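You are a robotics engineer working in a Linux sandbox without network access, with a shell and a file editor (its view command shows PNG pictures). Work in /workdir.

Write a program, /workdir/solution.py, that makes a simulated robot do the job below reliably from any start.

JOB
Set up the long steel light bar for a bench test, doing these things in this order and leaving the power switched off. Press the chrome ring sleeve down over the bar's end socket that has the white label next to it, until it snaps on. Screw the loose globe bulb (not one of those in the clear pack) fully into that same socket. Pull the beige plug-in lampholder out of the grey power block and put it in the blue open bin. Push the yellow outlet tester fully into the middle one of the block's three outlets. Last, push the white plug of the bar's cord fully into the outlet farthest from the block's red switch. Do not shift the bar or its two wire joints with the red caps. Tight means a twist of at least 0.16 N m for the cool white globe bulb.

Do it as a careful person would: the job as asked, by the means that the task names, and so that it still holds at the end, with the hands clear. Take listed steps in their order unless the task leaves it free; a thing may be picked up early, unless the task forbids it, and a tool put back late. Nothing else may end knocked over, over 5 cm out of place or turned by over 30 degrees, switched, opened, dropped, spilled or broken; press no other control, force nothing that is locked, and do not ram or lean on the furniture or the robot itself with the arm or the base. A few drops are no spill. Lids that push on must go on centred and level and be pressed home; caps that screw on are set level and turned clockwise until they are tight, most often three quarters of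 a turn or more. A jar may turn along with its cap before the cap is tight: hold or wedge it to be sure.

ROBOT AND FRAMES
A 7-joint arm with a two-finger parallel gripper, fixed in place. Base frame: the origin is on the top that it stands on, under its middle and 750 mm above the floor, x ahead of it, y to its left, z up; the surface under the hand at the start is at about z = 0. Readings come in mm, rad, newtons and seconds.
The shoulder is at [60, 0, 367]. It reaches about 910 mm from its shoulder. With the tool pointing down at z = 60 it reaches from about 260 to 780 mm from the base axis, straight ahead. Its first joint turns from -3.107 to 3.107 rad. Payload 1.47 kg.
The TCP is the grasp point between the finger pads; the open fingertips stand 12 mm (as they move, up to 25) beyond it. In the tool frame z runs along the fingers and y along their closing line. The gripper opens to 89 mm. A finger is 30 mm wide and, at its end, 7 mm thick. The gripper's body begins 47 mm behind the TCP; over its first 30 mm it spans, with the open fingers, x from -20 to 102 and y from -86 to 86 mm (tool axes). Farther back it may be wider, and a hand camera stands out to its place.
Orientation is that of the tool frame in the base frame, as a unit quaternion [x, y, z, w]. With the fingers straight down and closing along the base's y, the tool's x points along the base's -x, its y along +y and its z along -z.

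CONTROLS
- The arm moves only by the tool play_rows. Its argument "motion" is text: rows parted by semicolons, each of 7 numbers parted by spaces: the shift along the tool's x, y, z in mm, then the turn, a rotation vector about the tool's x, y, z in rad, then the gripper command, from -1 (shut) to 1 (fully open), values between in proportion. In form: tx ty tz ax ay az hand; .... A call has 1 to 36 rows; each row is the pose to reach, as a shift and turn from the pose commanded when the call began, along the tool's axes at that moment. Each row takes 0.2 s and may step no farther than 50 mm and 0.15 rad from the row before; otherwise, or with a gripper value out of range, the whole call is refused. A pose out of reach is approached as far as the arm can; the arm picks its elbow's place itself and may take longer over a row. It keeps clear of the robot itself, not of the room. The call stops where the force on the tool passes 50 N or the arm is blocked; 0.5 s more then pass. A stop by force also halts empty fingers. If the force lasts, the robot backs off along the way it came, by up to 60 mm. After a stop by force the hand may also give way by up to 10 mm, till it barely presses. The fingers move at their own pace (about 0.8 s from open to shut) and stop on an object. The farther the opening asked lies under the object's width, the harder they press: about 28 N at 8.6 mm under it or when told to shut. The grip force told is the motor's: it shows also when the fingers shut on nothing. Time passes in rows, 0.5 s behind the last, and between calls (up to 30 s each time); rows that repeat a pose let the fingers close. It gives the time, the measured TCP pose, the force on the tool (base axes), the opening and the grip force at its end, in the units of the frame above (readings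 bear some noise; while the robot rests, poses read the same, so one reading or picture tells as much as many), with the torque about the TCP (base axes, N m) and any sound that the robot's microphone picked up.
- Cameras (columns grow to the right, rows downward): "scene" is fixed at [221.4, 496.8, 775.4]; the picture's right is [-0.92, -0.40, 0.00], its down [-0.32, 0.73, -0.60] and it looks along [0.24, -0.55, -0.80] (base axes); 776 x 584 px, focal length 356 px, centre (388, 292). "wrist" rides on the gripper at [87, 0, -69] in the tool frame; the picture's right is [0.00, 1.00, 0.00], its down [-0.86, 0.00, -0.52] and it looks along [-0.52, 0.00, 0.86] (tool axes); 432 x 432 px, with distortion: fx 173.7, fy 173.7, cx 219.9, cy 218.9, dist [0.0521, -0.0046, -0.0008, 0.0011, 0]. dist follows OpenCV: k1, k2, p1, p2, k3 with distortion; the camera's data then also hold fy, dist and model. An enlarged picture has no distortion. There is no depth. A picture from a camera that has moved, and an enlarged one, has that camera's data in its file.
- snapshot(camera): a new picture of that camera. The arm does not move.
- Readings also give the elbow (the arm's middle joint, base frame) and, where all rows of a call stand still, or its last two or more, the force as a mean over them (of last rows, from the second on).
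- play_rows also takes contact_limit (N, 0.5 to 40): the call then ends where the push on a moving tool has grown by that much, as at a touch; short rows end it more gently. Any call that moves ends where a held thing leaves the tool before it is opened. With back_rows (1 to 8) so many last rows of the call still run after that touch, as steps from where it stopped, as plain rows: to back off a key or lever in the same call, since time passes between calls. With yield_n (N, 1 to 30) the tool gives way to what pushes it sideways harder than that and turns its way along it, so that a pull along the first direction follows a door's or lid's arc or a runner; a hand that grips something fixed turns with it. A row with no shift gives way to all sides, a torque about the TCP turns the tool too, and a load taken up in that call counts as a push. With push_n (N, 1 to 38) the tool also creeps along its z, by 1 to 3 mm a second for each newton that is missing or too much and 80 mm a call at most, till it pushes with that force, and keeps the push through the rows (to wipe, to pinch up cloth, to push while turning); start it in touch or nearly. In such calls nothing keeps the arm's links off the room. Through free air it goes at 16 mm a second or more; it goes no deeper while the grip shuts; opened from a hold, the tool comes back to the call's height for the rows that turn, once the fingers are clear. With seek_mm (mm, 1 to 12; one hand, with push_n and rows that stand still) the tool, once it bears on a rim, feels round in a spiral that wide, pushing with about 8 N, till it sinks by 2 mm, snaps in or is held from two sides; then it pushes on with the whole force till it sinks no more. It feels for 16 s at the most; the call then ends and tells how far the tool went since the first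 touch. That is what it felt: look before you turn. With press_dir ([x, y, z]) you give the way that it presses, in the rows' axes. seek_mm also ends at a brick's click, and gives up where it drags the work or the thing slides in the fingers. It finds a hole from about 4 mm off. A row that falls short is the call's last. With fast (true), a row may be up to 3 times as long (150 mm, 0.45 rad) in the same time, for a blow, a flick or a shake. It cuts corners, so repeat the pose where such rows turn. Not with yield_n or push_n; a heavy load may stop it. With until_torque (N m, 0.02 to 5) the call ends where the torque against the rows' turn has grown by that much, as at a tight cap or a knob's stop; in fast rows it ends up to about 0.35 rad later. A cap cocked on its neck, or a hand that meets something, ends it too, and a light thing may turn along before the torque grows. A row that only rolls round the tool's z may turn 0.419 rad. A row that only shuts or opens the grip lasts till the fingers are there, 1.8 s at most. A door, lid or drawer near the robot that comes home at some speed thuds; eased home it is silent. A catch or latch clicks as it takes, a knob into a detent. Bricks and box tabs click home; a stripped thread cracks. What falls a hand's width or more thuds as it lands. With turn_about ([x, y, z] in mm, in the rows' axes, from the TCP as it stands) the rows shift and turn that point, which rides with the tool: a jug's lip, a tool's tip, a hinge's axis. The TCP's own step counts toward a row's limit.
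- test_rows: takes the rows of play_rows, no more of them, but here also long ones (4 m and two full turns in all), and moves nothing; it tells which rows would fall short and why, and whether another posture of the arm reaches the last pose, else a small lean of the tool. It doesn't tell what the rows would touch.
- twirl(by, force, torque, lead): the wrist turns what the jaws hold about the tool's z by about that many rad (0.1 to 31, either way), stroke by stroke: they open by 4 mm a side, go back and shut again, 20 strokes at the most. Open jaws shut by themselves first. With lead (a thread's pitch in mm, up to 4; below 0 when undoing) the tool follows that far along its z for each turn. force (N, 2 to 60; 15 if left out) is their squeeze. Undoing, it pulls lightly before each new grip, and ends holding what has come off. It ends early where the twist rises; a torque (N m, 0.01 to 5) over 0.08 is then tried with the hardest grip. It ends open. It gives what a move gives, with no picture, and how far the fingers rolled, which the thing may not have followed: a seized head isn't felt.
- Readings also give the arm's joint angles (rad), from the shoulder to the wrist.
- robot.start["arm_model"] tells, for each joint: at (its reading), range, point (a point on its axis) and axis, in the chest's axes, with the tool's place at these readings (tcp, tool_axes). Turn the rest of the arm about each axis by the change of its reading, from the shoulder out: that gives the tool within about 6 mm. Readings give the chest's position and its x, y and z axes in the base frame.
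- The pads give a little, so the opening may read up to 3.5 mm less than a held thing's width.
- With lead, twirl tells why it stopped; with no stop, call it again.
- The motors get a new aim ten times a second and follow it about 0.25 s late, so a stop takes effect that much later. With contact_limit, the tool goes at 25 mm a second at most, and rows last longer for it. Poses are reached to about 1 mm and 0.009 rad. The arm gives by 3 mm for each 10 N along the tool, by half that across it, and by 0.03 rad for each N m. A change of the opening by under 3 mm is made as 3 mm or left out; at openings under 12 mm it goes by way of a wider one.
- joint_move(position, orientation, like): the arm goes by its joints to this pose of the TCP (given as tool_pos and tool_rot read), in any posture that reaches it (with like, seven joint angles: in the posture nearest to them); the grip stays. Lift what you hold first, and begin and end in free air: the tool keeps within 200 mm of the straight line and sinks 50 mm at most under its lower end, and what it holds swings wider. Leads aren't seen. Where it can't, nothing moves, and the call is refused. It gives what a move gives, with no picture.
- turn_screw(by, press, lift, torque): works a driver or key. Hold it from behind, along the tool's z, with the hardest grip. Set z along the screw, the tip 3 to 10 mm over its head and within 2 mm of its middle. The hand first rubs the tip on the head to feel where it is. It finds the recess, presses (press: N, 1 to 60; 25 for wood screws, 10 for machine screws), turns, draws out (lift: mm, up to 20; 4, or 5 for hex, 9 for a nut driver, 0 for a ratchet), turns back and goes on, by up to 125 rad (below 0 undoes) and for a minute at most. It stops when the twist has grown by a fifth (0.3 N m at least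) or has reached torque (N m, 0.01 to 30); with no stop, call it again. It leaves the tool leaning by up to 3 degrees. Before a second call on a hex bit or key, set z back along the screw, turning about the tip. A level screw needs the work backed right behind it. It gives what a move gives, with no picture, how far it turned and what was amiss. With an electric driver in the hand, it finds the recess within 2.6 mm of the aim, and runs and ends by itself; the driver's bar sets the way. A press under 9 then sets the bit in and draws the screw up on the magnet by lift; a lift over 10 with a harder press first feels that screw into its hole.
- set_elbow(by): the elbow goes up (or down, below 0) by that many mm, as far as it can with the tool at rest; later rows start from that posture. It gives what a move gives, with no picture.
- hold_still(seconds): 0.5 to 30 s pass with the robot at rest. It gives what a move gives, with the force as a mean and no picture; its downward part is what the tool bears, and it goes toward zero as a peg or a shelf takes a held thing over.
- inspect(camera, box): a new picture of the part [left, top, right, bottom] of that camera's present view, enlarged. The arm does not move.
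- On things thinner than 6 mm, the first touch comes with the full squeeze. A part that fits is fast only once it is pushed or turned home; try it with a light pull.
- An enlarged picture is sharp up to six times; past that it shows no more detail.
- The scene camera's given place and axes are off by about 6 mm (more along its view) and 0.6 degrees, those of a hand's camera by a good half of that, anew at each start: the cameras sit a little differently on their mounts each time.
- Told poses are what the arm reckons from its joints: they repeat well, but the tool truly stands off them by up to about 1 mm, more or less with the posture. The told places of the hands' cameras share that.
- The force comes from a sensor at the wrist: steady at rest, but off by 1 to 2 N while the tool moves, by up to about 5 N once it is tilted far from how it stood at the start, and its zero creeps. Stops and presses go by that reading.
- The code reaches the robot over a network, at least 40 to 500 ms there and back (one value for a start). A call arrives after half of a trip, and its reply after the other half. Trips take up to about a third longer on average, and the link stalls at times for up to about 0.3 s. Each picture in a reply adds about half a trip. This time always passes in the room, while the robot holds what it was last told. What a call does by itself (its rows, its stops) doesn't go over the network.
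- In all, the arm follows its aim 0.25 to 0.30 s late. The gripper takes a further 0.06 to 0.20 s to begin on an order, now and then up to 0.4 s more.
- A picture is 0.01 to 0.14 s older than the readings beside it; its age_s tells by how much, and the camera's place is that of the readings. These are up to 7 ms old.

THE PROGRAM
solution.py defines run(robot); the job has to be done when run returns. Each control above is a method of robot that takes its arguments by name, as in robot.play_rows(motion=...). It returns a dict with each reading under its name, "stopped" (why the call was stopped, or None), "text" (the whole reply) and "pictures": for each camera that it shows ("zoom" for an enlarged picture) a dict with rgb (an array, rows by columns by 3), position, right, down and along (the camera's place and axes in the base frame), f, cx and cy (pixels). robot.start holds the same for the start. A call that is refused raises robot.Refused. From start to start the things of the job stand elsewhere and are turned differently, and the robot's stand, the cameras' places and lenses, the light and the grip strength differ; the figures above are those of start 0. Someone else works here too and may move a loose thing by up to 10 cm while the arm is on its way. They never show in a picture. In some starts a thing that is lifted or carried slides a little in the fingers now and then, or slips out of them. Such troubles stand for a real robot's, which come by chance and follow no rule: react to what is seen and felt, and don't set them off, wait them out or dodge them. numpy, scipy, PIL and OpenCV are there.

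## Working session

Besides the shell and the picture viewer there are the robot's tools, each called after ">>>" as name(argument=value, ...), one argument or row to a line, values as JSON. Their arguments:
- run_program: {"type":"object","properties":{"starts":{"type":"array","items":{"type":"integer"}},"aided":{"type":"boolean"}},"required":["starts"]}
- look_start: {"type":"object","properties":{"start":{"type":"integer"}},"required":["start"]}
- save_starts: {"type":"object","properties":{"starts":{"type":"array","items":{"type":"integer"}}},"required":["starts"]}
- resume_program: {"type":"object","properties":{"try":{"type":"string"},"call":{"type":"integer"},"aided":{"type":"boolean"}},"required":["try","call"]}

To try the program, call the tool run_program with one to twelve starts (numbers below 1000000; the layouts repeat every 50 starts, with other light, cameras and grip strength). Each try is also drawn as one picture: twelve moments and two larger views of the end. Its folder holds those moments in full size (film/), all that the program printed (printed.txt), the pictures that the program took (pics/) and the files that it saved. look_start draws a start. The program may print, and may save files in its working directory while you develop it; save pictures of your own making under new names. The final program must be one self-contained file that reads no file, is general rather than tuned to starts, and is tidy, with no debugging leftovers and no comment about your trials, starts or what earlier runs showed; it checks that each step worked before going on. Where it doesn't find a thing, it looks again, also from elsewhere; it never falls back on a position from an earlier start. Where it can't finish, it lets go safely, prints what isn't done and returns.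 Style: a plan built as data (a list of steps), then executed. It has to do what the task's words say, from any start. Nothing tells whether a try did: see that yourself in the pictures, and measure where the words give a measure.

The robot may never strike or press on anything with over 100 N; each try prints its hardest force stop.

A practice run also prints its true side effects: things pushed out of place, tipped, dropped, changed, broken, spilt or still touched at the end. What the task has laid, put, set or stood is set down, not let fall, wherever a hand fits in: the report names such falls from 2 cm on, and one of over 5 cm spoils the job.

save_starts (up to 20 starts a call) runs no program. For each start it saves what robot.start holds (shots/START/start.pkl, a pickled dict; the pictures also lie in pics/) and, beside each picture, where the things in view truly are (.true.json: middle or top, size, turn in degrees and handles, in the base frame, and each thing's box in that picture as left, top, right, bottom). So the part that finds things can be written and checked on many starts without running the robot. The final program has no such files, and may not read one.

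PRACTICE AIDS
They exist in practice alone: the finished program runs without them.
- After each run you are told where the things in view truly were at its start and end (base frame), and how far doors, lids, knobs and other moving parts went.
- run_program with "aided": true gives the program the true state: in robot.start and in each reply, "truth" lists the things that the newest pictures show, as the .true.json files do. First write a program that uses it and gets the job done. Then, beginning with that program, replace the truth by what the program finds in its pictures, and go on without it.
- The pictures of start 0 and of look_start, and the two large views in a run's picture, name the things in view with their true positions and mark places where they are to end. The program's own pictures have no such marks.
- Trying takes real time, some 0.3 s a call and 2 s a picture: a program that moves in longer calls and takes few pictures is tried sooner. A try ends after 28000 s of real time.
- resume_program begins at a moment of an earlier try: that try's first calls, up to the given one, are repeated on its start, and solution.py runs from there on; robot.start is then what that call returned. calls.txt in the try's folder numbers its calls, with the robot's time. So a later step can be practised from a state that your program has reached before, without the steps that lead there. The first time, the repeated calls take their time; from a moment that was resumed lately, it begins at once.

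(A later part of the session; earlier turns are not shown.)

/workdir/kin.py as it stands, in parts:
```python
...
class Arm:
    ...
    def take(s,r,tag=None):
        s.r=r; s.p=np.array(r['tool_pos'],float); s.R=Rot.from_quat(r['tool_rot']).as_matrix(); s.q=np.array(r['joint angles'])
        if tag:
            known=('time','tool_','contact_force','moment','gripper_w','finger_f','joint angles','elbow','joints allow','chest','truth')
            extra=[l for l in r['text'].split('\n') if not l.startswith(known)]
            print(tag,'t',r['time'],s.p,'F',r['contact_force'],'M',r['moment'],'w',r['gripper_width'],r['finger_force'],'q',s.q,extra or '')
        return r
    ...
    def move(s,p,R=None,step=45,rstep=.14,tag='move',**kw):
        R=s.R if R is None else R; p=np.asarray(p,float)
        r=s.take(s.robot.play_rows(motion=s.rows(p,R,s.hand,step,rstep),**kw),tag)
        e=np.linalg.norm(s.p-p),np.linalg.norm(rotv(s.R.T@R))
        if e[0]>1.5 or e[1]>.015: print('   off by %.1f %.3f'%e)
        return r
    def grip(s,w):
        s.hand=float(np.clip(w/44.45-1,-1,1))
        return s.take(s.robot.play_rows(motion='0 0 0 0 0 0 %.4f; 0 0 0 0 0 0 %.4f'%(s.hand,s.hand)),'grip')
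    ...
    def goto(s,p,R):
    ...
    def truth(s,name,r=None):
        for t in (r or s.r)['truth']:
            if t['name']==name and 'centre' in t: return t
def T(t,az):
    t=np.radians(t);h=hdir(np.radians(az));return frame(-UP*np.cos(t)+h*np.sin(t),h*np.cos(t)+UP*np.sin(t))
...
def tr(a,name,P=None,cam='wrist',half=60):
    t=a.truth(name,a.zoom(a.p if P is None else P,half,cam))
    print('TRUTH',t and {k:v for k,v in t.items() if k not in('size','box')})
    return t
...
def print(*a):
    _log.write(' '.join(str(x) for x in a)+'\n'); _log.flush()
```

```bash
cd /workdir; cut -c1-330 runs/014_start0/log.txt | sed 's/ q \[[^]]*\]//'
```

```text
move t 13.1 [279.9 203.9  65.7] F [0.1, 0.0, 0.0] M [0.0, 0.03, 0.01] w 49.5 27.6 
move t 16.2 [278.8 203.2  55.6] F [0.0, 0.5, -0.1] M [-0.07, -0.01, 0.01] w 49.5 27.6 ["stopped in row 12: the force on the tool changed by as much as was asked; the commanded pose now lies on the row's line, as far along as the tool got"]
   off by 10.6 0.002
move t 17.3 [279.1 203.2  61.6] F [-0.4, 0.0, -0.1] M [0.01, -0.06, 0.0] w 49.5 28.1 
quick 6 t 18.1 [279.6 203.3  54.2] F [-1.8, -2.4, 14.6] M [-0.02, 0.06, 0.01] w 49.1 26.8 
   off by 4.6 0.002
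TRUTH {'name': 'chrome socket sleeve', 'centre': [279.0, 203.0, 34.0], 'yaw': -92.0, 'tilt': 0, 'foot_top_z': [23.0, 45.0]}
up t 20.0 [278.5 202.8  61.3] F [-0.4, 0.2, -0.2] M [-0.04, -0.05, 0.0] w 49.1 26.6 
   off by 4.9 0.002
TRUTH {'name': 'chrome socket sleeve', 'centre': [278.0, 203.0, 41.0], 'yaw': -92.0, 'tilt': 0, 'foot_top_z': [30.0, 52.0]}
move t 22.7 [278.3 202.9  54.1] F [-0.2, -0.2, 0.1] M [0.04, -0.01, 0.01] w 49.1 26.2 ["stopped in row 9: the force on the tool changed by as much as was asked; the commanded pose now lies on the row's line, as far along as the tool got"]
   off by 19.1 0.002
move t 23.8 [278.5 202.4  60.3] F [-0.1, 0.6, -0.3] M [-0.08, 0.0, 0.0] w 49.1 27.3 
quick 10 t 24.6 [280.4 203.7  47.7] F [-0.6, 0.0, 8.2] M [-0.11, 0.03, 0.01] w 48.8 27.5 
   off by 3.7 0.002
TRUTH {'name': 'chrome socket sleeve', 'centre': [279.0, 203.0, 34.0], 'yaw': -94.0, 'tilt': 0, 'foot_top_z': [23.0, 45.0]}
up t 26.5 [278.  202.4  56.2] F [-0.2, 0.4, -0.2] M [-0.05, -0.02, 0.01] w 48.8 26.2 
   off by 3.7 0.002
TRUTH {'name': 'chrome socket sleeve', 'centre': [277.0, 202.0, 43.0], 'yaw': -94.0, 'tilt': 0, 'foot_top_z': [31.0, 54.0]}
move t 29.5 [278.6 202.6  47.4] F [-0.1, 0.5, 0.3] M [-0.03, -0.05, 0.01] w 48.8 26.5 ["stopped in row 10: the force on the tool changed by as much as was asked; the commanded pose now lies on the row's line, as far along as the tool got"]
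   off by 12.4 0.000
move t 30.5 [279.2 203.1  53.4] F [0.0, 0.1, -0.2] M [-0.01, 0.0, 0.0] w 48.8 26.7 
quick 14 t 31.4 [280.1 203.7  39.9] F [-1.6, -2.9, 17.7] M [-0.08, 0.01, 0.01] w 48.8 26.4 ['heard: snap']
   off by 6.6 0.002
TRUTH {'name': 'chrome socket sleeve', 'centre': [278.0, 202.0, 33.0], 'yaw': -94.0, 'tilt': 0, 'foot_top_z': [21.0, 44.0]}
up t 33.3 [277.7 201.6  44.5] F [0.1, 1.2, -4.2] M [-0.48, -0.16, -0.13] w 48.8 25.9 
   off by 7.6 0.008
TRUTH {'name': 'chrome socket sleeve', 'centre': [276.0, 200.0, 37.0], 'yaw': -94.0, 'tilt': 0, 'foot_top_z': [26.0, 49.0]}
move t 34.3 [277.8 202.   43.9] F [-0.2, 0.1, -3.0] M [-0.01, -0.03, 0.02] w 48.8 25.8 ["stopped in row 1: the force on the tool changed by as much as was asked; the commanded pose now lies on the row's line, as far along as the tool got"]
   off by 9.0 0.000
```

```bash
cd /workdir; cat kin.py > solution.py; cat >> solution.py <<'EOF'
def run(robot):
    a=Arm(robot); a.hand=-1
    S=np.array([279,203,0.]); N='chrome socket sleeve'
    a.move(S+[0,0,65],step=5)
    a.take(robot.twirl(by=-.3,force=60,lead=-2),'twirl'); tr(a,N)
    a.take(robot.hold_still(seconds=1),'still')
EOF
```

```text
(no output)
```

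>>> resume_program(
  try="013_start0",
  call=7,
  aided=true,
)

```text
start 0: the program ran to its end; ended at 20 s after 4 calls; force stops 0; side effects: none; picture: runs/015_start0/film.png
truly, at the start (base frame, mm): fourth lampholder middle [279.0, 203.0, 17.0], turned to 0.0 degrees (shut -2.0, open 2.0); plug-in lampholder middle [240.0, -295.0, 53.0], turned -90.0 degrees; parts bin top [442.0, -271.0, 4.0], turned -6.0 degrees; outlet tester middle [328.0, -91.0, 14.0], turned -107.0 degrees; middle bench outlet middle [240.0, -245.0, 31.0], turned -90.0 degrees; extension cord plug middle [71.0, 320.0, 8.0], turned -91.0 degrees; left bench outlet middle [240.0, -195.0, 31.0], turned -90.0 degrees; test button middle [250.0, -334.0, 42.0], slid to -0.0 (shut 0.0, open 3.0); battery cap middle [325.0, -177.0, 10.0], turned 99.0 degrees; voltage pen middle [335.0, -250.0, 9.0], turned 99.0 degrees; reset button middle [230.0, -334.0, 42.0], slid to -0.0 (shut 0.0, open 3.0); parts bin middle [442.0, -271.0, 38.0], turned -6.0 degrees; power block switch middle [240.0, -392.0, 44.0], turned to -12.0 degrees (shut -12.0, open 12.0); dimmer knob middle [240.0, -463.0, 47.0], turned to 135.0 degrees (shut -135.0, open 135.0); cool white globe bulb middle [440.0, 50.0, 50.0], turned -90.0 degrees; cross screwdriver middle [345.0, -475.0, 15.0], turned -84.0 degrees
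truly, at the end (base frame, mm): fourth lampholder middle [279.0, 203.0, 17.0], turned to 0.0 degrees (shut -2.0, open 2.0); parts bin top [442.0, -271.0, 4.0], turned -6.0 degrees; outlet tester middle [328.0, -91.0, 14.0], turned -107.0 degrees; extension cord plug middle [71.0, 320.0, 8.0], turned -91.0 degrees; left bench outlet middle [240.0, -195.0, 31.0], turned -90.0 degrees; chrome socket sleeve middle [279.0, 203.0, 17.0], turned -76.0 degrees; mounting crossbar middle [375.0, 209.0, 1.0], turned -111.0 degrees; extension cord middle [169.0, 252.0, 5.0]; split cord end middle [188.0, 288.0, 2.0], turned -90.0 degrees; third lampholder middle [264.0, 347.0, 17.0], turned to 0.0 degrees (shut -2.0, open 2.0); black lead middle [251.0, 362.0, 34.0]; white lead middle [244.0, 366.0, 30.0]; neutral cord tail middle [181.0, 335.0, 3.0]; live cord tail middle [197.0, 351.0, 3.0]; cool white globe bulb middle [440.0, 50.0, 50.0], turned -90.0 degrees; vanity light bar middle [257.0, 420.0, 10.0], turned -84.0 degrees
truly, parts that move: fourth lampholder turns from -2 (shut) to 2 (open) degrees: 0 at the start, 0 to 0 on the way, 0 at the end; test button slides from 0 (shut) to 3 (open) mm: -0 at the start, -0 to -0 on the way, -0 at the end; reset button slides from 0 (shut) to 3 (open) mm: -0 at the start, -0 to -0 on the way, -0 at the end; power block switch turns from -12 (shut) to 12 (open) degrees: -12 at the start, -12 to -12 on the way, -12 at the end; dimmer knob turns from -135 (shut) to 135 (open) degrees: 135 at the start, 135 to 135 on the way, 135 at the end; third lampholder turns from -2 (shut) to 2 (open) degrees: 0 at the start, 0 to 0 on the way, 0 at the end
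```

```bash
cd /workdir; cut -c1-430 runs/015_start0/log.txt | sed 's/ q \[[^]]*\]//'
```

```text
move t 13.1 [279.9 203.9  65.7] F [0.1, 0.0, 0.0] M [0.0, 0.03, 0.01] w 49.5 27.6 
twirl t 18.1 [279.7 203.6  65.5] F [-0.2, 0.3, 0.0] M [-0.06, -0.03, 0.0] w 73.7 0.0 ['mean force: [-0.2, 0.45, -0.1]', 'fingers rolled: -0.297', 'strokes: 1']
TRUTH {'name': 'chrome socket sleeve', 'centre': [279.0, 203.0, 17.0], 'yaw': -76.0, 'tilt': 7, 'foot_top_z': [1.0, 32.0]}
still t 20.0 [279.7 203.6  65.5] F [0.1, 0.3, 0.0] M [-0.06, 0.03, 0.0] w 73.7 0.1 ['mean force: [-0.19, 0.42, -0.03]']
```

```bash
cd /workdir; python3 -c "
import json,glob
for n in range(35):
    d=json.load(open('shots/%d/pics/000_scene.true.json'%n)); d=d if isinstance(d,list) else d['things']
    w=json.load(open('shots/%d/pics/000_wrist.true.json'%n)); w=w if isinstance(w,list) else w['things']
    o=[t['centre'] for t in d+w if t['name']=='middle bench outlet']
    b=[(t['centre'][:2],t['yaw']) for t in d+w if t['name']=='parts bin' and 'centre' in t]
    print(n,o and (o[0][0]-240,o[0][1]+245),b[:1],end=' | ')
"
cat kin.py > solution.py; cat >> solution.py <<'EOF'
def run(robot):
    a=Arm(robot)
    o=np.array(a.truth('middle bench outlet')['centre'])-[240,-245,31]
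    S=np.array([279,203,0.])+o; 
    R=T(0,70); N='chrome socket sleeve'; P=o+[447.5,277,0]
    a.goto([330,60,250],R)
    for name,up,over,step in (('slow',3,12,1),('50',6,14,10),('100',6,14,20),('180',16,20,36)):
        a.goto(P+[0,0,130],R); a.grip(66); a.move(P+[0,0,33]); a.grip(0); a.move(P+[0,0,110])
        a.goto(S+[0,0,110],R); a.move(S+[0,0,80]); a.move(S+[0,0,64],step=5)
        a.move(S+[0,0,45],step=1,contact_limit=1.5); z0=a.p[2]
        a.move(S+[0,0,z0+up],step=5)
        r=a.move(S+[0,0,z0-over],step=step+.5,tag='PUSH '+name)
        tr(a,N); tr(a,'fourth lampholder')
        if 'snap' in r['text']: a.grip(60); print('RESULT',name); return
        a.move(S+[0,0,70],step=5); a.move(S+[0,0,110])
        a.goto(P+[0,0,110],R); a.move(P+[0,0,42]); a.move(P+[0,0,15],step=2,contact_limit=3); a.grip(66); a.move(P+[0,0,110])
    print('RESULT none')
EOF
```

```text
0 (0.0, 0.0) [([442.0, -271.0], -6.0)] | 1 (0.0, 0.0) [] | 2 (0.0, 400.0) [([423.0, 158.0], 178.0)] | 3 (0.0, 0.0) [([472.0, -422.0], 176.0)] | 4 (0.0, 400.0) [] | 5 (0.0, 0.0) [([466.0, -406.0], -8.0)] | 6 (0.0, 50.0) [([471.0, -337.0], 179.0)] | 7 (0.0, -50.0) [([463.0, -437.0], 163.0)] | 8 (0.0, 50.0) [([449.0, -215.0], 179.0)] | 9 (-50.0, 50.0) [] | 10 (0.0, 50.0) [] | 11 (0.0, 50.0) [([445.0, -287.0], -3.0)] | 12 (0.0, 400.0) [] | 13 (0.0, 0.0) [] | 14 (0.0, 50.0) [] | 15 (0.0, 0.0) [([463.0, -402.0], 7.0)] | 16 (-50.0, 0.0) [([422.0, -457.0], -179.0)] | 17 (0.0, 400.0) [([480.0, -33.0], 180.0)] | 18 (0.0, 50.0) [] | 19 (0.0, 0.0) [([444.0, -350.0], 3.0)] | 20 (0.0, 0.0) [] | 21 (0.0, 0.0) [([440.0, -259.0], -180.0)] | 22 (0.0, 0.0) [([445.0, -324.0], 5.0)] | 23 (0.0, 50.0) [] | 24 (-50.0, 50.0) [] | 25 (0.0, 0.0) [] | 26 (-50.0, 0.0) [] | 27 (0.0, 50.0) [] | 28 (0.0, 0.0) [([474.0, -396.0], 175.0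)] | 29 (0.0, 0.0) [] | 30 (0.0, 50.0) [] | 31 (0.0, -50.0) [([464.0, -450.0], 178.0)] | 32 (0.0, 0.0) [] | 33 (0.0, 0.0) [([440.0, -145.0], 175.0)] | 34 (0.0, 50.0) [] | 
```

>>> run_program(
  starts=[0,8,50,6,7,10,11,13],
  aided=true,
)

```text
start 0: the program ran to its end; ended at 52 s after 35 calls; force stops 0; side effects: none; picture: runs/016_start0/film.png
truly, at the start (base frame, mm): fourth lampholder middle [279.0, 203.0, 17.0], turned to 0.0 degrees (shut -2.0, open 2.0); plug-in lampholder middle [240.0, -295.0, 53.0], turned -90.0 degrees; parts bin top [442.0, -271.0, 4.0], turned -6.0 degrees; outlet tester middle [328.0, -91.0, 14.0], turned -107.0 degrees; middle bench outlet middle [240.0, -245.0, 31.0], turned -90.0 degrees; extension cord plug middle [71.0, 320.0, 8.0], turned -91.0 degrees; left bench outlet middle [240.0, -195.0, 31.0], turned -90.0 degrees; test button middle [250.0, -334.0, 42.0], slid to -0.0 (shut 0.0, open 3.0); battery cap middle [325.0, -177.0, 10.0], turned 99.0 degrees; voltage pen middle [335.0, -250.0, 9.0], turned 99.0 degrees; reset button middle [230.0, -334.0, 42.0], slid to -0.0 (shut 0.0, open 3.0); parts bin middle [442.0, -271.0, 38.0], turned -6.0 degrees; power block switch middle [240.0, -392.0, 44.0], turned to -12.0 degrees (shut -12.0, open 12.0); dimmer knob middle [240.0, -463.0, 47.0], turned to 135.0 degrees (shut -135.0, open 135.0); cool white globe bulb middle [440.0, 50.0, 50.0], turned -90.0 degrees; cross screwdriver middle [345.0, -475.0, 15.0], turned -84.0 degrees
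truly, at the end (base frame, mm): fourth lampholder middle [279.0, 202.0, 17.0], turned to -0.0 degrees (shut -2.0, open 2.0); parts bin top [442.0, -271.0, 4.0], turned -6.0 degrees; outlet tester middle [328.0, -91.0, 14.0], turned -107.0 degrees; extension cord plug middle [71.0, 320.0, 8.0], turned -91.0 degrees; chrome socket sleeve middle [279.0, 202.0, 33.0], turned -99.0 degrees; mounting crossbar middle [375.0, 209.0, 1.0], turned -111.0 degrees; extension cord middle [169.0, 252.0, 5.0]; split cord end middle [188.0, 288.0, 2.0], turned -90.0 degrees; third lampholder middle [264.0, 346.0, 17.0], turned to 0.0 degrees (shut -2.0, open 2.0); black lead middle [250.0, 361.0, 34.0]; white lead middle [244.0, 365.0, 30.0]; neutral cord tail middle [181.0, 335.0, 3.0]; live cord tail middle [197.0, 351.0, 3.0]; vanity light bar middle [257.0, 419.0, 10.0], turned -84.0 degrees; cool white globe bulb middle [440.0, 50.0, 50.0], turned -90.0 degrees; wire nut middle [168.0, 395.0, 7.0], turned -153.0 degrees
truly, parts that move: fourth lampholder turns from -2 (shut) to 2 (open) degrees: 0 at the start, 0 to 0 on the way, -0 at the end; test button slides from 0 (shut) to 3 (open) mm: -0 at the start, -0 to -0 on the way, -0 at the end; reset button slides from 0 (shut) to 3 (open) mm: -0 at the start, -0 to -0 on the way, -0 at the end; power block switch turns from -12 (shut) to 12 (open) degrees: -12 at the start, -12 to -12 on the way, -12 at the end; dimmer knob turns from -135 (shut) to 135 (open) degrees: 135 at the start, 135 to 135 on the way, 135 at the end; third lampholder turns from -2 (shut) to 2 (open) degrees: 0 at the start, 0 to 0 on the way, 0 at the end

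start 8: the program ran to its end; ended at 71 s after 55 calls; force stops 0; side effects: none; picture: runs/016_start8/film.png
truly, at the start (base frame, mm): fourth lampholder middle [279.0, 253.0, 17.0], turned to 0.0 degrees (shut -2.0, open 2.0); plug-in lampholder middle [240.0, -245.0, 53.0], turned -90.0 degrees; parts bin top [449.0, -215.0, 4.0], turned 179.0 degrees; outlet tester middle [328.0, -41.0, 14.0], turned -107.0 degrees; middle bench outlet middle [240.0, -195.0, 31.0], turned -90.0 degrees; extension cord plug middle [71.0, 370.0, 8.0], turned -91.0 degrees; left bench outlet middle [240.0, -145.0, 31.0], turned -90.0 degrees; cool white globe bulb middle [440.0, 100.0, 50.0], turned -90.0 degrees; battery cap middle [325.0, -127.0, 10.0], turned 99.0 degrees; parts dish middle [590.0, -155.0, 21.0], turned -90.0 degrees; parts bin middle [449.0, -215.0, 38.0], turned 179.0 degrees; mounting crossbar middle [375.0, 259.0, 1.0], turned -111.0 degrees; voltage pen middle [335.0, -200.0, 9.0], turned 99.0 degrees; voltage pen button middle [338.0, -214.0, 20.0], slid to -0.0 (shut 0.0, open 2.0); chrome socket sleeve middle [448.0, 327.0, 11.0], turned -90.0 degrees; packed mirror middle [623.0, 407.0, 280.0], turned -90.0 degrees
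truly, at the end (base frame, mm): fourth lampholder middle [279.0, 252.0, 17.0], turned to -0.0 degrees (shut -2.0, open 2.0); plug-in lampholder middle [240.0, -245.0, 53.0], turned -90.0 degrees; parts bin top [449.0, -215.0, 4.0], turned 179.0 degrees; middle bench outlet middle [240.0, -195.0, 31.0], turned -90.0 degrees; extension cord plug middle [71.0, 370.0, 8.0], turned -91.0 degrees; chrome socket sleeve middle [279.0, 252.0, 33.0], turned -99.0 degrees; mounting crossbar middle [375.0, 259.0, 1.0], turned -111.0 degrees; extension cord middle [169.0, 302.0, 5.0]; split cord end middle [188.0, 338.0, 2.0], turned -90.0 degrees; third lampholder middle [265.0, 397.0, 17.0], turned to -0.0 degrees (shut -2.0, open 2.0); black lead middle [251.0, 412.0, 34.0]; white lead middle [244.0, 415.0, 30.0]; neutral cord tail middle [181.0, 385.0, 3.0]; live cord tail middle [197.0, 401.0, 3.0]; white wire splice middle [173.0, 435.0, 7.0], turned -153.0 degrees; vanity light bar middle [257.0, 469.0, 10.0], turned -84.0 degrees
truly, parts that move: fourth lampholder turns from -2 (shut) to 2 (open) degrees: 0 at the start, 0 to 0 on the way, -0 at the end; voltage pen button slides from 0 (shut) to 2 (open) mm: -0 at the start, -0 to -0 on the way, -0 at the end; third lampholder turns from -2 (shut) to 2 (open) degrees: 0 at the start, 0 to 0 on the way, -0 at the end

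start 50: the program ran to its end; ended at 109 s after 81 calls; force stops 0; side effects: none; picture: runs/016_start50/film.png
truly, at the start (base frame, mm): fourth lampholder middle [279.0, 203.0, 17.0], turned to 0.0 degrees (shut -2.0, open 2.0); plug-in lampholder middle [240.0, -295.0, 53.0], turned -90.0 degrees; parts bin top [442.0, -271.0, 4.0], turned -6.0 degrees; outlet tester middle [328.0, -91.0, 14.0], turned -107.0 degrees; middle bench outlet middle [240.0, -245.0, 31.0], turned -90.0 degrees; extension cord plug middle [71.0, 320.0, 8.0], turned -91.0 degrees; left bench outlet middle [240.0, -195.0, 31.0], turned -90.0 degrees; test button middle [250.0, -334.0, 42.0], slid to -0.0 (shut 0.0, open 3.0); power block switch middle [240.0, -392.0, 44.0], turned to -12.0 degrees (shut -12.0, open 12.0); reset button middle [230.0, -334.0, 42.0], slid to -0.0 (shut 0.0, open 3.0); dimmer knob middle [240.0, -463.0, 47.0], turned to 135.0 degrees (shut -135.0, open 135.0); parts bin middle [442.0, -271.0, 38.0], turned -6.0 degrees; cross screwdriver middle [345.0, -475.0, 15.0], turned -84.0 degrees; voltage pen middle [335.0, -250.0, 9.0], turned 99.0 degrees; battery cap middle [324.0, -177.0, 10.0], turned 99.0 degrees; pliers middle [183.0, -499.0, 8.0], turned 88.0 degrees
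truly, at the end (base frame, mm): fourth lampholder middle [278.0, 200.0, 17.0], turned to -0.0 degrees (shut -2.0, open 2.0); plug-in lampholder middle [240.0, -295.0, 53.0], turned -90.0 degrees; outlet tester middle [328.0, -91.0, 14.0], turned -107.0 degrees; middle bench outlet middle [240.0, -245.0, 31.0], turned -90.0 degrees; extension cord plug middle [71.0, 320.0, 8.0], turned -90.0 degrees; left bench outlet middle [240.0, -195.0, 31.0], turned -90.0 degrees; chrome socket sleeve middle [446.0, 273.0, 11.0], turned -99.0 degrees; mounting crossbar middle [375.0, 209.0, 1.0], turned -111.0 degrees; third lampholder middle [264.0, 344.0, 17.0], turned to -0.0 degrees (shut -2.0, open 2.0); black lead middle [251.0, 360.0, 34.0]; white lead middle [244.0, 364.0, 30.0]; cool white globe bulb middle [440.0, 50.0, 50.0], turned -90.0 degrees; packed mirror middle [623.0, 357.0, 280.0], turned -90.0 degrees; vanity light bar middle [257.0, 416.0, 10.0], turned -84.0 degrees; split cord end middle [188.0, 288.0, 2.0], turned -90.0 degrees; live cord tail middle [197.0, 350.0, 3.0]
truly, parts that move: fourth lampholder turns from -2 (shut) to 2 (open) degrees: 0 at the start, 0 to 0 on the way, -0 at the end; test button slides from 0 (shut) to 3 (open) mm: -0 at the start, -0 to -0 on the way, -0 at the end; power block switch turns from -12 (shut) to 12 (open) degrees: -12 at the start, -12 to -12 on the way, -12 at the end; reset button slides from 0 (shut) to 3 (open) mm: -0 at the start, -0 to -0 on the way, -0 at the end; dimmer knob turns from -135 (shut) to 135 (open) degrees: 135 at the start, 135 to 135 on the way, 135 at the end; third lampholder turns from -2 (shut) to 2 (open) degrees: 0 at the start, 0 to 0 on the way, -0 at the end

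start 6: the program ran to its end; ended at 95 s after 75 calls; force stops 0; side effects: none; picture: runs/016_start6/film.png
truly, at the start (base frame, mm): fourth lampholder middle [279.0, 253.0, 17.0], turned to 0.0 degrees (shut -2.0, open 2.0); plug-in lampholder middle [240.0, -245.0, 53.0], turned -90.0 degrees; parts bin top [471.0, -337.0, 4.0], turned 179.0 degrees; outlet tester middle [328.0, -41.0, 14.0], turned -107.0 degrees; middle bench outlet middle [240.0, -195.0, 31.0], turned -90.0 degrees; extension cord plug middle [71.0, 370.0, 8.0], turned -91.0 degrees; left bench outlet middle [240.0, -145.0, 31.0], turned -90.0 degrees; voltage pen button middle [338.0, -214.0, 20.0], slid to -0.0 (shut 0.0, open 2.0); battery cap middle [325.0, -127.0, 10.0], turned 99.0 degrees; parts dish middle [590.0, -155.0, 21.0], turned -90.0 degrees; voltage pen middle [335.0, -200.0, 9.0], turned 99.0 degrees; cool white globe bulb middle [440.0, 100.0, 50.0], turned -90.0 degrees; parts bin middle [471.0, -337.0, 38.0], turned 179.0 degrees; test button middle [250.0, -284.0, 42.0], slid to -0.0 (shut 0.0, open 3.0); power block switch middle [240.0, -342.0, 44.0], turned to -12.0 degrees (shut -12.0, open 12.0); cross screwdriver middle [345.0, -425.0, 15.0], turned -84.0 degrees
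truly, at the end (base frame, mm): fourth lampholder middle [278.0, 248.0, 17.0], turned to -0.0 degrees (shut -2.0, open 2.0); plug-in lampholder middle [240.0, -245.0, 53.0], turned -90.0 degrees; parts bin top [471.0, -337.0, 4.0], turned 179.0 degrees; extension cord plug middle [71.0, 370.0, 8.0], turned -90.0 degrees; chrome socket sleeve middle [278.0, 248.0, 33.0], turned -95.0 degrees; mounting crossbar middle [375.0, 259.0, 1.0], turned -111.0 degrees; extension cord middle [169.0, 302.0, 5.0]; split cord end middle [188.0, 338.0, 2.0], turned -90.0 degrees; third lampholder middle [264.0, 392.0, 17.0], turned to -0.0 degrees (shut -2.0, open 2.0); black lead middle [251.0, 408.0, 33.0]; white lead middle [244.0, 413.0, 30.0]; neutral cord tail middle [181.0, 385.0, 3.0]; live cord tail middle [198.0, 400.0, 3.0]; vanity light bar middle [257.0, 464.0, 10.0], turned -85.0 degrees; cool white globe bulb middle [440.0, 100.0, 50.0], turned -90.0 degrees; wire nut middle [168.0, 445.0, 7.0], turned -153.0 degrees
truly, parts that move: fourth lampholder turns from -2 (shut) to 2 (open) degrees: 0 at the start, 0 to 0 on the way, -0 at the end; voltage pen button slides from 0 (shut) to 2 (open) mm: -0 at the start, -0 to -0 on the way, -0 at the end; test button slides from 0 (shut) to 3 (open) mm: -0 at the start, -0 to -0 on the way, -0 at the end; power block switch turns from -12 (shut) to 12 (open) degrees: -12 at the start, -12 to -12 on the way, -12 at the end; third lampholder turns from -2 (shut) to 2 (open) degrees: 0 at the start, 0 to 0 on the way, -0 at the end

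start 7: the program ran to its end; ended at 100 s after 75 calls; force stops 0; side effects: none; picture: runs/016_start7/film.png
truly, at the start (base frame, mm): fourth lampholder middle [279.0, 153.0, 17.0], turned to 0.0 degrees (shut -2.0, open 2.0); plug-in lampholder middle [240.0, -345.0, 53.0], turned -90.0 degrees; parts bin top [463.0, -437.0, 4.0], turned 163.0 degrees; outlet tester middle [328.0, -141.0, 14.0], turned -107.0 degrees; middle bench outlet middle [240.0, -295.0, 31.0], turned -90.0 degrees; extension cord plug middle [71.0, 270.0, 8.0], turned -91.0 degrees; left bench outlet middle [240.0, -245.0, 31.0], turned -90.0 degrees; battery cap middle [324.0, -227.0, 10.0], turned 99.0 degrees; voltage pen middle [335.0, -300.0, 9.0], turned 99.0 degrees; test button middle [250.0, -384.0, 42.0], slid to -0.0 (shut 0.0, open 3.0); reset button middle [230.0, -384.0, 42.0], slid to -0.0 (shut 0.0, open 3.0); parts dish middle [590.0, -255.0, 21.0], turned -90.0 degrees; parts bin middle [463.0, -437.0, 38.0], turned 163.0 degrees; cool white globe bulb middle [440.0, 0.0, 50.0], turned -90.0 degrees; power block switch middle [240.0, -442.0, 44.0], turned to -12.0 degrees (shut -12.0, open 12.0); cross screwdriver middle [345.0, -525.0, 15.0], turned -84.0 degrees
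truly, at the end (base frame, mm): fourth lampholder middle [278.0, 151.0, 17.0], turned to -0.0 degrees (shut -2.0, open 2.0); plug-in lampholder middle [240.0, -345.0, 53.0], turned -90.0 degrees; extension cord plug middle [71.0, 270.0, 8.0], turned -90.0 degrees; chrome socket sleeve middle [278.0, 151.0, 33.0], turned -99.0 degrees; mounting crossbar middle [375.0, 159.0, 1.0], turned -111.0 degrees; extension cord middle [169.0, 202.0, 5.0]; split cord end middle [188.0, 238.0, 2.0], turned -90.0 degrees; third lampholder middle [264.0, 295.0, 17.0], turned to -0.0 degrees (shut -2.0, open 2.0); black lead middle [251.0, 311.0, 34.0]; white lead middle [244.0, 314.0, 30.0]; neutral cord tail middle [181.0, 285.0, 3.0]; live cord tail middle [197.0, 301.0, 3.0]; vanity light bar middle [257.0, 367.0, 10.0], turned -84.0 degrees; cool white globe bulb middle [440.0, 0.0, 50.0], turned -90.0 degrees; wire nut middle [168.0, 345.0, 7.0], turned -153.0 degrees; wire nut middle [179.0, 368.0, 7.0], turned -127.0 degrees
truly, parts that move: fourth lampholder turns from -2 (shut) to 2 (open) degrees: 0 at the start, 0 to 0 on the way, -0 at the end; test button slides from 0 (shut) to 3 (open) mm: -0 at the start, -0 to -0 on the way, -0 at the end; reset button slides from 0 (shut) to 3 (open) mm: -0 at the start, -0 to -0 on the way, -0 at the end; power block switch turns from -12 (shut) to 12 (open) degrees: -12 at the start, -12 to -12 on the way, -12 at the end; third lampholder turns from -2 (shut) to 2 (open) degrees: 0 at the start, 0 to 0 on the way, -0 at the end

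start 10: the program ran to its end; ended at 27 s after 15 calls; force stops 0; side effects: none; picture: runs/016_start10/film.png
truly, at the start (base frame, mm): fourth lampholder middle [279.0, 253.0, 17.0], turned to 0.0 degrees (shut -2.0, open 2.0); plug-in lampholder middle [240.0, -245.0, 53.0], turned -90.0 degrees; outlet tester middle [328.0, -41.0, 14.0], turned -107.0 degrees; middle bench outlet middle [240.0, -195.0, 31.0], turned -90.0 degrees; extension cord plug middle [71.0, 370.0, 8.0], turned -91.0 degrees; left bench outlet middle [240.0, -145.0, 31.0], turned -90.0 degrees; desk lamp shade middle [382.0, 606.0, 403.0], turned to -0.0 degrees (shut 0.0, open 30.0); packed mirror middle [623.0, 407.0, 280.0], turned -90.0 degrees; black lead middle [251.0, 412.0, 34.0]; white lead middle [244.0, 416.0, 30.0]; third lampholder middle [264.0, 397.0, 17.0], turned to 0.0 degrees (shut -2.0, open 2.0); chrome socket sleeve middle [448.0, 327.0, 11.0], turned -90.0 degrees; mounting crossbar middle [375.0, 259.0, 1.0], turned -111.0 degrees; vanity light bar middle [257.0, 469.0, 10.0], turned -84.0 degrees; split cord end middle [188.0, 338.0, 2.0], turned -90.0 degrees; live cord tail middle [197.0, 401.0, 3.0]
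truly, at the end (base frame, mm): fourth lampholder middle [279.0, 253.0, 17.0], turned to -0.0 degrees (shut -2.0, open 2.0); plug-in lampholder middle [240.0, -245.0, 53.0], turned -90.0 degrees; middle bench outlet middle [240.0, -195.0, 31.0], turned -90.0 degrees; extension cord plug middle [71.0, 370.0, 8.0], turned -91.0 degrees; left bench outlet middle [240.0, -145.0, 31.0], turned -90.0 degrees; chrome socket sleeve middle [279.0, 253.0, 33.0], turned -90.0 degrees; mounting crossbar middle [375.0, 259.0, 1.0], turned -111.0 degrees; extension cord middle [169.0, 302.0, 5.0]; split cord end middle [188.0, 338.0, 2.0], turned -90.0 degrees; third lampholder middle [264.0, 397.0, 17.0], turned to 0.0 degrees (shut -2.0, open 2.0); black lead middle [251.0, 412.0, 34.0]; white lead middle [244.0, 416.0, 30.0]; neutral cord tail middle [181.0, 385.0, 3.0]; live cord tail middle [197.0, 401.0, 3.0]; vanity light bar middle [257.0, 469.0, 10.0], turned -84.0 degrees; cool white globe bulb middle [440.0, 100.0, 50.0], turned -90.0 degrees
truly, parts that move: fourth lampholder turns from -2 (shut) to 2 (open) degrees: 0 at the start, 0 to 0 on the way, -0 at the end; desk lamp shade turns from 0 (shut) to 30 (open) degrees: -0 at the start, -0 to -0 on the way, -0 at the end; third lampholder turns from -2 (shut) to 2 (open) degrees: 0 at the start, 0 to 0 on the way, 0 at the end

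start 11: the program ran to its end; ended at 106 s after 75 calls; force stops 0; side effects: none; picture: runs/016_start11/film.png
truly, at the start (base frame, mm): fourth lampholder middle [279.0, 253.0, 17.0], turned to 0.0 degrees (shut -2.0, open 2.0); plug-in lampholder middle [240.0, -245.0, 53.0], turned -90.0 degrees; parts bin top [445.0, -287.0, 4.0], turned -3.0 degrees; outlet tester middle [328.0, -41.0, 14.0], turned -107.0 degrees; middle bench outlet middle [240.0, -195.0, 31.0], turned -90.0 degrees; extension cord plug middle [71.0, 370.0, 8.0], turned -91.0 degrees; left bench outlet middle [240.0, -145.0, 31.0], turned -90.0 degrees; parts bin middle [445.0, -287.0, 38.0], turned -3.0 degrees; voltage pen middle [335.0, -200.0, 9.0], turned 99.0 degrees; battery cap middle [325.0, -127.0, 10.0], turned 99.0 degrees; test button middle [250.0, -284.0, 42.0], slid to -0.0 (shut 0.0, open 3.0); parts dish middle [590.0, -155.0, 21.0], turned -90.0 degrees; reset button middle [230.0, -284.0, 42.0], slid to -0.0 (shut 0.0, open 3.0); power block switch middle [240.0, -342.0, 44.0], turned to -12.0 degrees (shut -12.0, open 12.0); cool white globe bulb middle [440.0, 100.0, 50.0], turned -90.0 degrees; cross screwdriver middle [345.0, -425.0, 15.0], turned -84.0 degrees
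truly, at the end (base frame, mm): fourth lampholder middle [277.0, 250.0, 17.0], turned to -0.0 degrees (shut -2.0, open 2.0); plug-in lampholder middle [240.0, -245.0, 53.0], turned -90.0 degrees; outlet tester middle [328.0, -41.0, 14.0], turned -107.0 degrees; middle bench outlet middle [240.0, -195.0, 31.0], turned -90.0 degrees; extension cord plug middle [71.0, 370.0, 8.0], turned -90.0 degrees; left bench outlet middle [240.0, -145.0, 31.0], turned -90.0 degrees; chrome socket sleeve middle [277.0, 250.0, 33.0], turned -96.0 degrees; mounting crossbar middle [375.0, 259.0, 1.0], turned -111.0 degrees; extension cord middle [169.0, 302.0, 5.0]; split cord end middle [188.0, 338.0, 2.0], turned -90.0 degrees; third lampholder middle [263.0, 394.0, 17.0], turned to -0.0 degrees (shut -2.0, open 2.0); black lead middle [250.0, 410.0, 34.0]; white lead middle [244.0, 414.0, 30.0]; neutral cord tail middle [181.0, 385.0, 3.0]; live cord tail middle [197.0, 401.0, 3.0]; vanity light bar middle [256.0, 466.0, 10.0], turned -85.0 degrees
truly, parts that move: fourth lampholder turns from -2 (shut) to 2 (open) degrees: 0 at the start, 0 to 0 on the way, -0 at the end; test button slides from 0 (shut) to 3 (open) mm: -0 at the start, -0 to -0 on the way, -0 at the end; reset button slides from 0 (shut) to 3 (open) mm: -0 at the start, -0 to -0 on the way, -0 at the end; power block switch turns from -12 (shut) to 12 (open) degrees: -12 at the start, -12 to -12 on the way, -12 at the end; third lampholder turns from -2 (shut) to 2 (open) degrees: 0 at the start, 0 to 0 on the way, -0 at the end

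start 13: the program ran to its end; ended at 51 s after 35 calls; force stops 0; side effects: none; picture: runs/016_start13/film.png
truly, at the start (base frame, mm): fourth lampholder middle [279.0, 203.0, 17.0], turned to 0.0 degrees (shut -2.0, open 2.0); plug-in lampholder middle [240.0, -295.0, 53.0], turned -90.0 degrees; parts bin top [466.0, -541.0, 4.0], turned -175.0 degrees; outlet tester middle [328.0, -91.0, 14.0], turned -107.0 degrees; middle bench outlet middle [240.0, -245.0, 31.0], turned -90.0 degrees; extension cord plug middle [71.0, 320.0, 8.0], turned -91.0 degrees; left bench outlet middle [240.0, -195.0, 31.0], turned -90.0 degrees; voltage pen middle [335.0, -250.0, 9.0], turned 99.0 degrees; test button middle [250.0, -334.0, 42.0], slid to -0.0 (shut 0.0, open 3.0); battery cap middle [324.0, -177.0, 10.0], turned 99.0 degrees; reset button middle [230.0, -334.0, 42.0], slid to -0.0 (shut 0.0, open 3.0); power block switch middle [240.0, -392.0, 44.0], turned to -12.0 degrees (shut -12.0, open 12.0); dimmer knob middle [240.0, -463.0, 47.0], turned to 135.0 degrees (shut -135.0, open 135.0); cross screwdriver middle [345.0, -475.0, 15.0], turned -84.0 degrees; parts dish middle [590.0, -205.0, 21.0], turned -90.0 degrees; cool white globe bulb middle [440.0, 50.0, 50.0], turned -90.0 degrees
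truly, at the end (base frame, mm): fourth lampholder middle [279.0, 203.0, 17.0], turned to -0.0 degrees (shut -2.0, open 2.0); plug-in lampholder middle [240.0, -295.0, 53.0], turned -90.0 degrees; outlet tester middle [328.0, -91.0, 14.0], turned -107.0 degrees; middle bench outlet middle [240.0, -245.0, 31.0], turned -90.0 degrees; extension cord plug middle [71.0, 320.0, 8.0], turned -91.0 degrees; left bench outlet middle [240.0, -195.0, 31.0], turned -90.0 degrees; chrome socket sleeve middle [279.0, 203.0, 33.0], turned -95.0 degrees; mounting crossbar middle [375.0, 209.0, 1.0], turned -111.0 degrees; extension cord middle [169.0, 252.0, 5.0]; split cord end middle [188.0, 288.0, 2.0], turned -90.0 degrees; third lampholder middle [264.0, 347.0, 17.0], turned to -0.0 degrees (shut -2.0, open 2.0); black lead middle [251.0, 362.0, 34.0]; white lead middle [244.0, 366.0, 30.0]; neutral cord tail middle [181.0, 335.0, 3.0]; live cord tail middle [197.0, 351.0, 3.0]; vanity light bar middle [257.0, 419.0, 10.0], turned -84.0 degrees
truly, parts that move: fourth lampholder turns from -2 (shut) to 2 (open) degrees: 0 at the start, 0 to 0 on the way, -0 at the end; test button slides from 0 (shut) to 3 (open) mm: -0 at the start, -0 to -0 on the way, -0 at the end; reset button slides from 0 (shut) to 3 (open) mm: -0 at the start, -0 to -0 on the way, -0 at the end; power block switch turns from -12 (shut) to 12 (open) degrees: -12 at the start, -12 to -12 on the way, -12 at the end; dimmer knob turns from -135 (shut) to 135 (open) degrees: 135 at the start, 135 to 135 on the way, 135 at the end; third lampholder turns from -2 (shut) to 2 (open) degrees: 0 at the start, 0 to 0 on the way, -0 at the end
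```

```bash
cd /workdir; for d in runs/016_*; do echo $d; grep -E "PUSH|RESULT|TRUTH" $d/log.txt | cut -c1-130 | sed 's/ q \[.*//; s/ M \[[^]]*\]//; s/.moves.*//; s/TRUTH {.name.: /   /'; done
```

```text
runs/016_start0
PUSH slow t 22.9 [279.3 203.7  48.5] F [-3.2, 0.5, 16.8] w 48.8 26.7
   'chrome socket sleeve', 'centre': [279.0, 203.0, 34.0], 'yaw': -99.0, 'tilt': 0, 'foot_top_z': [23.0, 45.0]}
   'fourth lampholder', 'centre': [279.0, 203.0, 17.0], 
PUSH 50 t 49.5 [279.5 204.   48.2] F [-2.5, -0.9, 16.5] w 48.8 27.0
   'chrome socket sleeve', 'centre': [279.0, 202.0, 33.0], 'yaw': -99.0, 'tilt': 0, 'foot_top_z': [21.0, 44.0]}
   'fourth lampholder', 'centre': [279.0, 202.0, 17.0], 
RESULT 50
runs/016_start10
PUSH slow t 23.6 [279.2 253.5  52.7] F [-4.4, -2.3, 15.8] w 49.9 27.5
   'chrome socket sleeve', 'centre': [279.0, 253.0, 33.0], 'yaw': -90.0, 'tilt': 0, 'foot_top_z': [21.0, 44.0]}
   'fourth lampholder', 'centre': [279.0, 253.0, 17.0], 
RESULT slow
runs/016_start11
PUSH slow t 25.0 [279.7 254.4  50.1] F [-2.4, -1.3, 17.6] w 50.1 28.0
   'chrome socket sleeve', 'centre': [279.0, 253.0, 34.0], 'yaw': -91.0, 'tilt': 0, 'foot_top_z': [22.0, 45.0]}
   'fourth lampholder', 'centre': [279.0, 253.0, 17.0], 
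PUSH 50 t 50.9 [279.2 253.4  54.7] F [-3.1, -3.5, 15.8] w 49.7 27.7
   'chrome socket sleeve', 'centre': [279.0, 252.0, 34.0], 'yaw': -92.0, 'tilt': 0, 'foot_top_z': [22.0, 45.0]}
   'fourth lampholder', 'centre': [278.0, 251.0, 17.0], 
PUSH 100 t 77.1 [279.9 254.7  46.8] F [-1.6, -1.8, 13.6] w 49.1 27.5
   'chrome socket sleeve', 'centre': [279.0, 251.0, 34.0], 'yaw': -96.0, 'tilt': 0, 'foot_top_z': [22.0, 45.0]}
   'fourth lampholder', 'centre': [278.0, 251.0, 17.0], 
PUSH 180 t 103.3 [279.  254.   48.8] F [-3.6, -2.3, 15.8] w 49.1 27.4
   'chrome socket sleeve', 'centre': [277.0, 250.0, 33.0], 'yaw': -96.0, 'tilt': 0, 'foot_top_z': [22.0, 44.0]}
   'fourth lampholder', 'centre': [277.0, 250.0, 17.0], 
RESULT 180
runs/016_start13
PUSH slow t 22.1 [279.3 203.   55.4] F [-0.3, -3.9, 12.0] w 49.5 27.1
   'chrome socket sleeve', 'centre': [279.0, 204.0, 34.0], 'yaw': -95.0, 'tilt': 0, 'foot_top_z': [22.0, 45.0]}
   'fourth lampholder', 'centre': [279.0, 203.0, 17.0], 
PUSH 50 t 48.6 [279.2 204.1  47.9] F [-1.2, -0.9, 16.7] w 49.5 27.9
   'chrome socket sleeve', 'centre': [279.0, 203.0, 33.0], 'yaw': -95.0, 'tilt': 0, 'foot_top_z': [22.0, 44.0]}
   'fourth lampholder', 'centre': [279.0, 203.0, 17.0], 
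RESULT 50
runs/016_start50
PUSH slow t 23.3 [279.7 204.1  50.2] F [-3.6, -0.5, 17.4] w 50.0 27.7
   'chrome socket sleeve', 'centre': [280.0, 203.0, 34.0], 'yaw': -91.0, 'tilt': 0, 'foot_top_z': [22.0, 45.0]}
   'fourth lampholder', 'centre': [279.0, 203.0, 17.0], 
PUSH 50 t 47.7 [279.6 203.3  54.8] F [-3.2, -2.5, 16.0] w 49.7 27.9
   'chrome socket sleeve', 'centre': [279.0, 202.0, 34.0], 'yaw': -93.0, 'tilt': 0, 'foot_top_z': [22.0, 45.0]}
   'fourth lampholder', 'centre': [279.0, 202.0, 17.0], 
PUSH 100 t 72.9 [279.5 204.4  52.4] F [-2.8, -2.4, 16.1] w 49.7 27.9
   'chrome socket sleeve', 'centre': [279.0, 201.0, 34.0], 'yaw': -94.0, 'tilt': 0, 'foot_top_z': [22.0, 45.0]}
   'fourth lampholder', 'centre': [278.0, 201.0, 17.0], 
PUSH 180 t 98.0 [279.8 203.4  48.9] F [-2.2, -1.3, 14.2] w 48.9 27.3
   'chrome socket sleeve', 'centre': [278.0, 200.0, 34.0], 'yaw': -99.0, 'tilt': 0, 'foot_top_z': [22.0, 45.0]}
   'fourth lampholder', 'centre': [278.0, 200.0, 17.0], 
RESULT none
runs/016_start6
PUSH slow t 21.9 [280.  254.2  50.4] F [-2.2, -2.2, 17.5] w 50.0 27.9
   'chrome socket sleeve', 'centre': [280.0, 253.0, 34.0], 'yaw': -91.0, 'tilt': 0, 'foot_top_z': [22.0, 45.0]}
   'fourth lampholder', 'centre': [279.0, 253.0, 17.0], 
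PUSH 50 t 46.0 [279.5 254.8  48.7] F [-3.1, -2.6, 16.8] w 49.6 27.9
   'chrome socket sleeve', 'centre': [278.0, 251.0, 34.0], 'yaw': -93.0, 'tilt': 0, 'foot_top_z': [22.0, 45.0]}
   'fourth lampholder', 'centre': [278.0, 251.0, 17.0], 
PUSH 100 t 69.0 [279.9 254.2  53.4] F [-3.3, -1.4, 15.7] w 49.6 27.5
   'chrome socket sleeve', 'centre': [278.0, 249.0, 34.0], 'yaw': -94.0, 'tilt': 0, 'foot_top_z': [22.0, 45.0]}
   'fourth lampholder', 'centre': [277.0, 249.0, 17.0], 
PUSH 180 t 92.6 [280.3 254.1  43.1] F [-1.4, -2.7, 19.1] w 49.6 28.2
   'chrome socket sleeve', 'centre': [278.0, 248.0, 33.0], 'yaw': -95.0, 'tilt': 0, 'foot_top_z': [22.0, 44.0]}
   'fourth lampholder', 'centre': [278.0, 248.0, 17.0], 
RESULT 180
runs/016_start7
PUSH slow t 22.6 [279.5 153.7  49.2] F [-2.0, -0.5, 17.4] w 50.0 27.5
   'chrome socket sleeve', 'centre': [279.0, 153.0, 34.0], 'yaw': -91.0, 'tilt': 0, 'foot_top_z': [22.0, 45.0]}
   'fourth lampholder', 'centre': [279.0, 153.0, 17.0], 
PUSH 50 t 47.2 [279.8 153.6  53.7] F [-2.9, -1.7, 15.5] w 49.6 27.7
   'chrome socket sleeve', 'centre': [280.0, 153.0, 34.0], 'yaw': -93.0, 'tilt': 0, 'foot_top_z': [22.0, 45.0]}
   'fourth lampholder', 'centre': [279.0, 153.0, 17.0], 
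PUSH 100 t 72.2 [280.3 154.7  47.8] F [-1.2, -0.7, 15.1] w 49.1 27.3
   'chrome socket sleeve', 'centre': [280.0, 153.0, 34.0], 'yaw': -96.0, 'tilt': 0, 'foot_top_z': [23.0, 45.0]}
   'fourth lampholder', 'centre': [279.0, 153.0, 17.0], 
PUSH 180 t 97.3 [279.9 153.8  48.2] F [-3.8, -1.4, 20.9] w 48.7 27.7
   'chrome socket sleeve', 'centre': [279.0, 151.0, 33.0], 'yaw': -99.0, 'tilt': 0, 'foot_top_z': [21.0, 44.0]}
   'fourth lampholder', 'centre': [279.0, 151.0, 17.0], 
RESULT 180
runs/016_start8
PUSH slow t 20.4 [280.  254.4  50.4] F [-3.9, -1.7, 17.2] w 50.0 28.0
   'chrome socket sleeve', 'centre': [279.0, 253.0, 34.0], 'yaw': -91.0, 'tilt': 0, 'foot_top_z': [22.0, 45.0]}
   'fourth lampholder', 'centre': [279.0, 253.0, 17.0], 
PUSH 50 t 44.3 [279.6 254.2  54.4] F [-2.9, -3.8, 15.2] w 49.3 26.3
   'chrome socket sleeve', 'centre': [279.0, 253.0, 34.0], 'yaw': -98.0, 'tilt': 0, 'foot_top_z': [22.0, 45.0]}
   'fourth lampholder', 'centre': [279.0, 252.0, 17.0], 
PUSH 100 t 68.6 [279.5 253.   49.9] F [-1.5, -4.5, 11.4] w 48.6 27.7
   'chrome socket sleeve', 'centre': [279.0, 252.0, 33.0], 'yaw': -99.0, 'tilt': 0, 'foot_top_z': [22.0, 44.0]}
   'fourth lampholder', 'centre': [279.0, 252.0, 17.0], 
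RESULT 100
```

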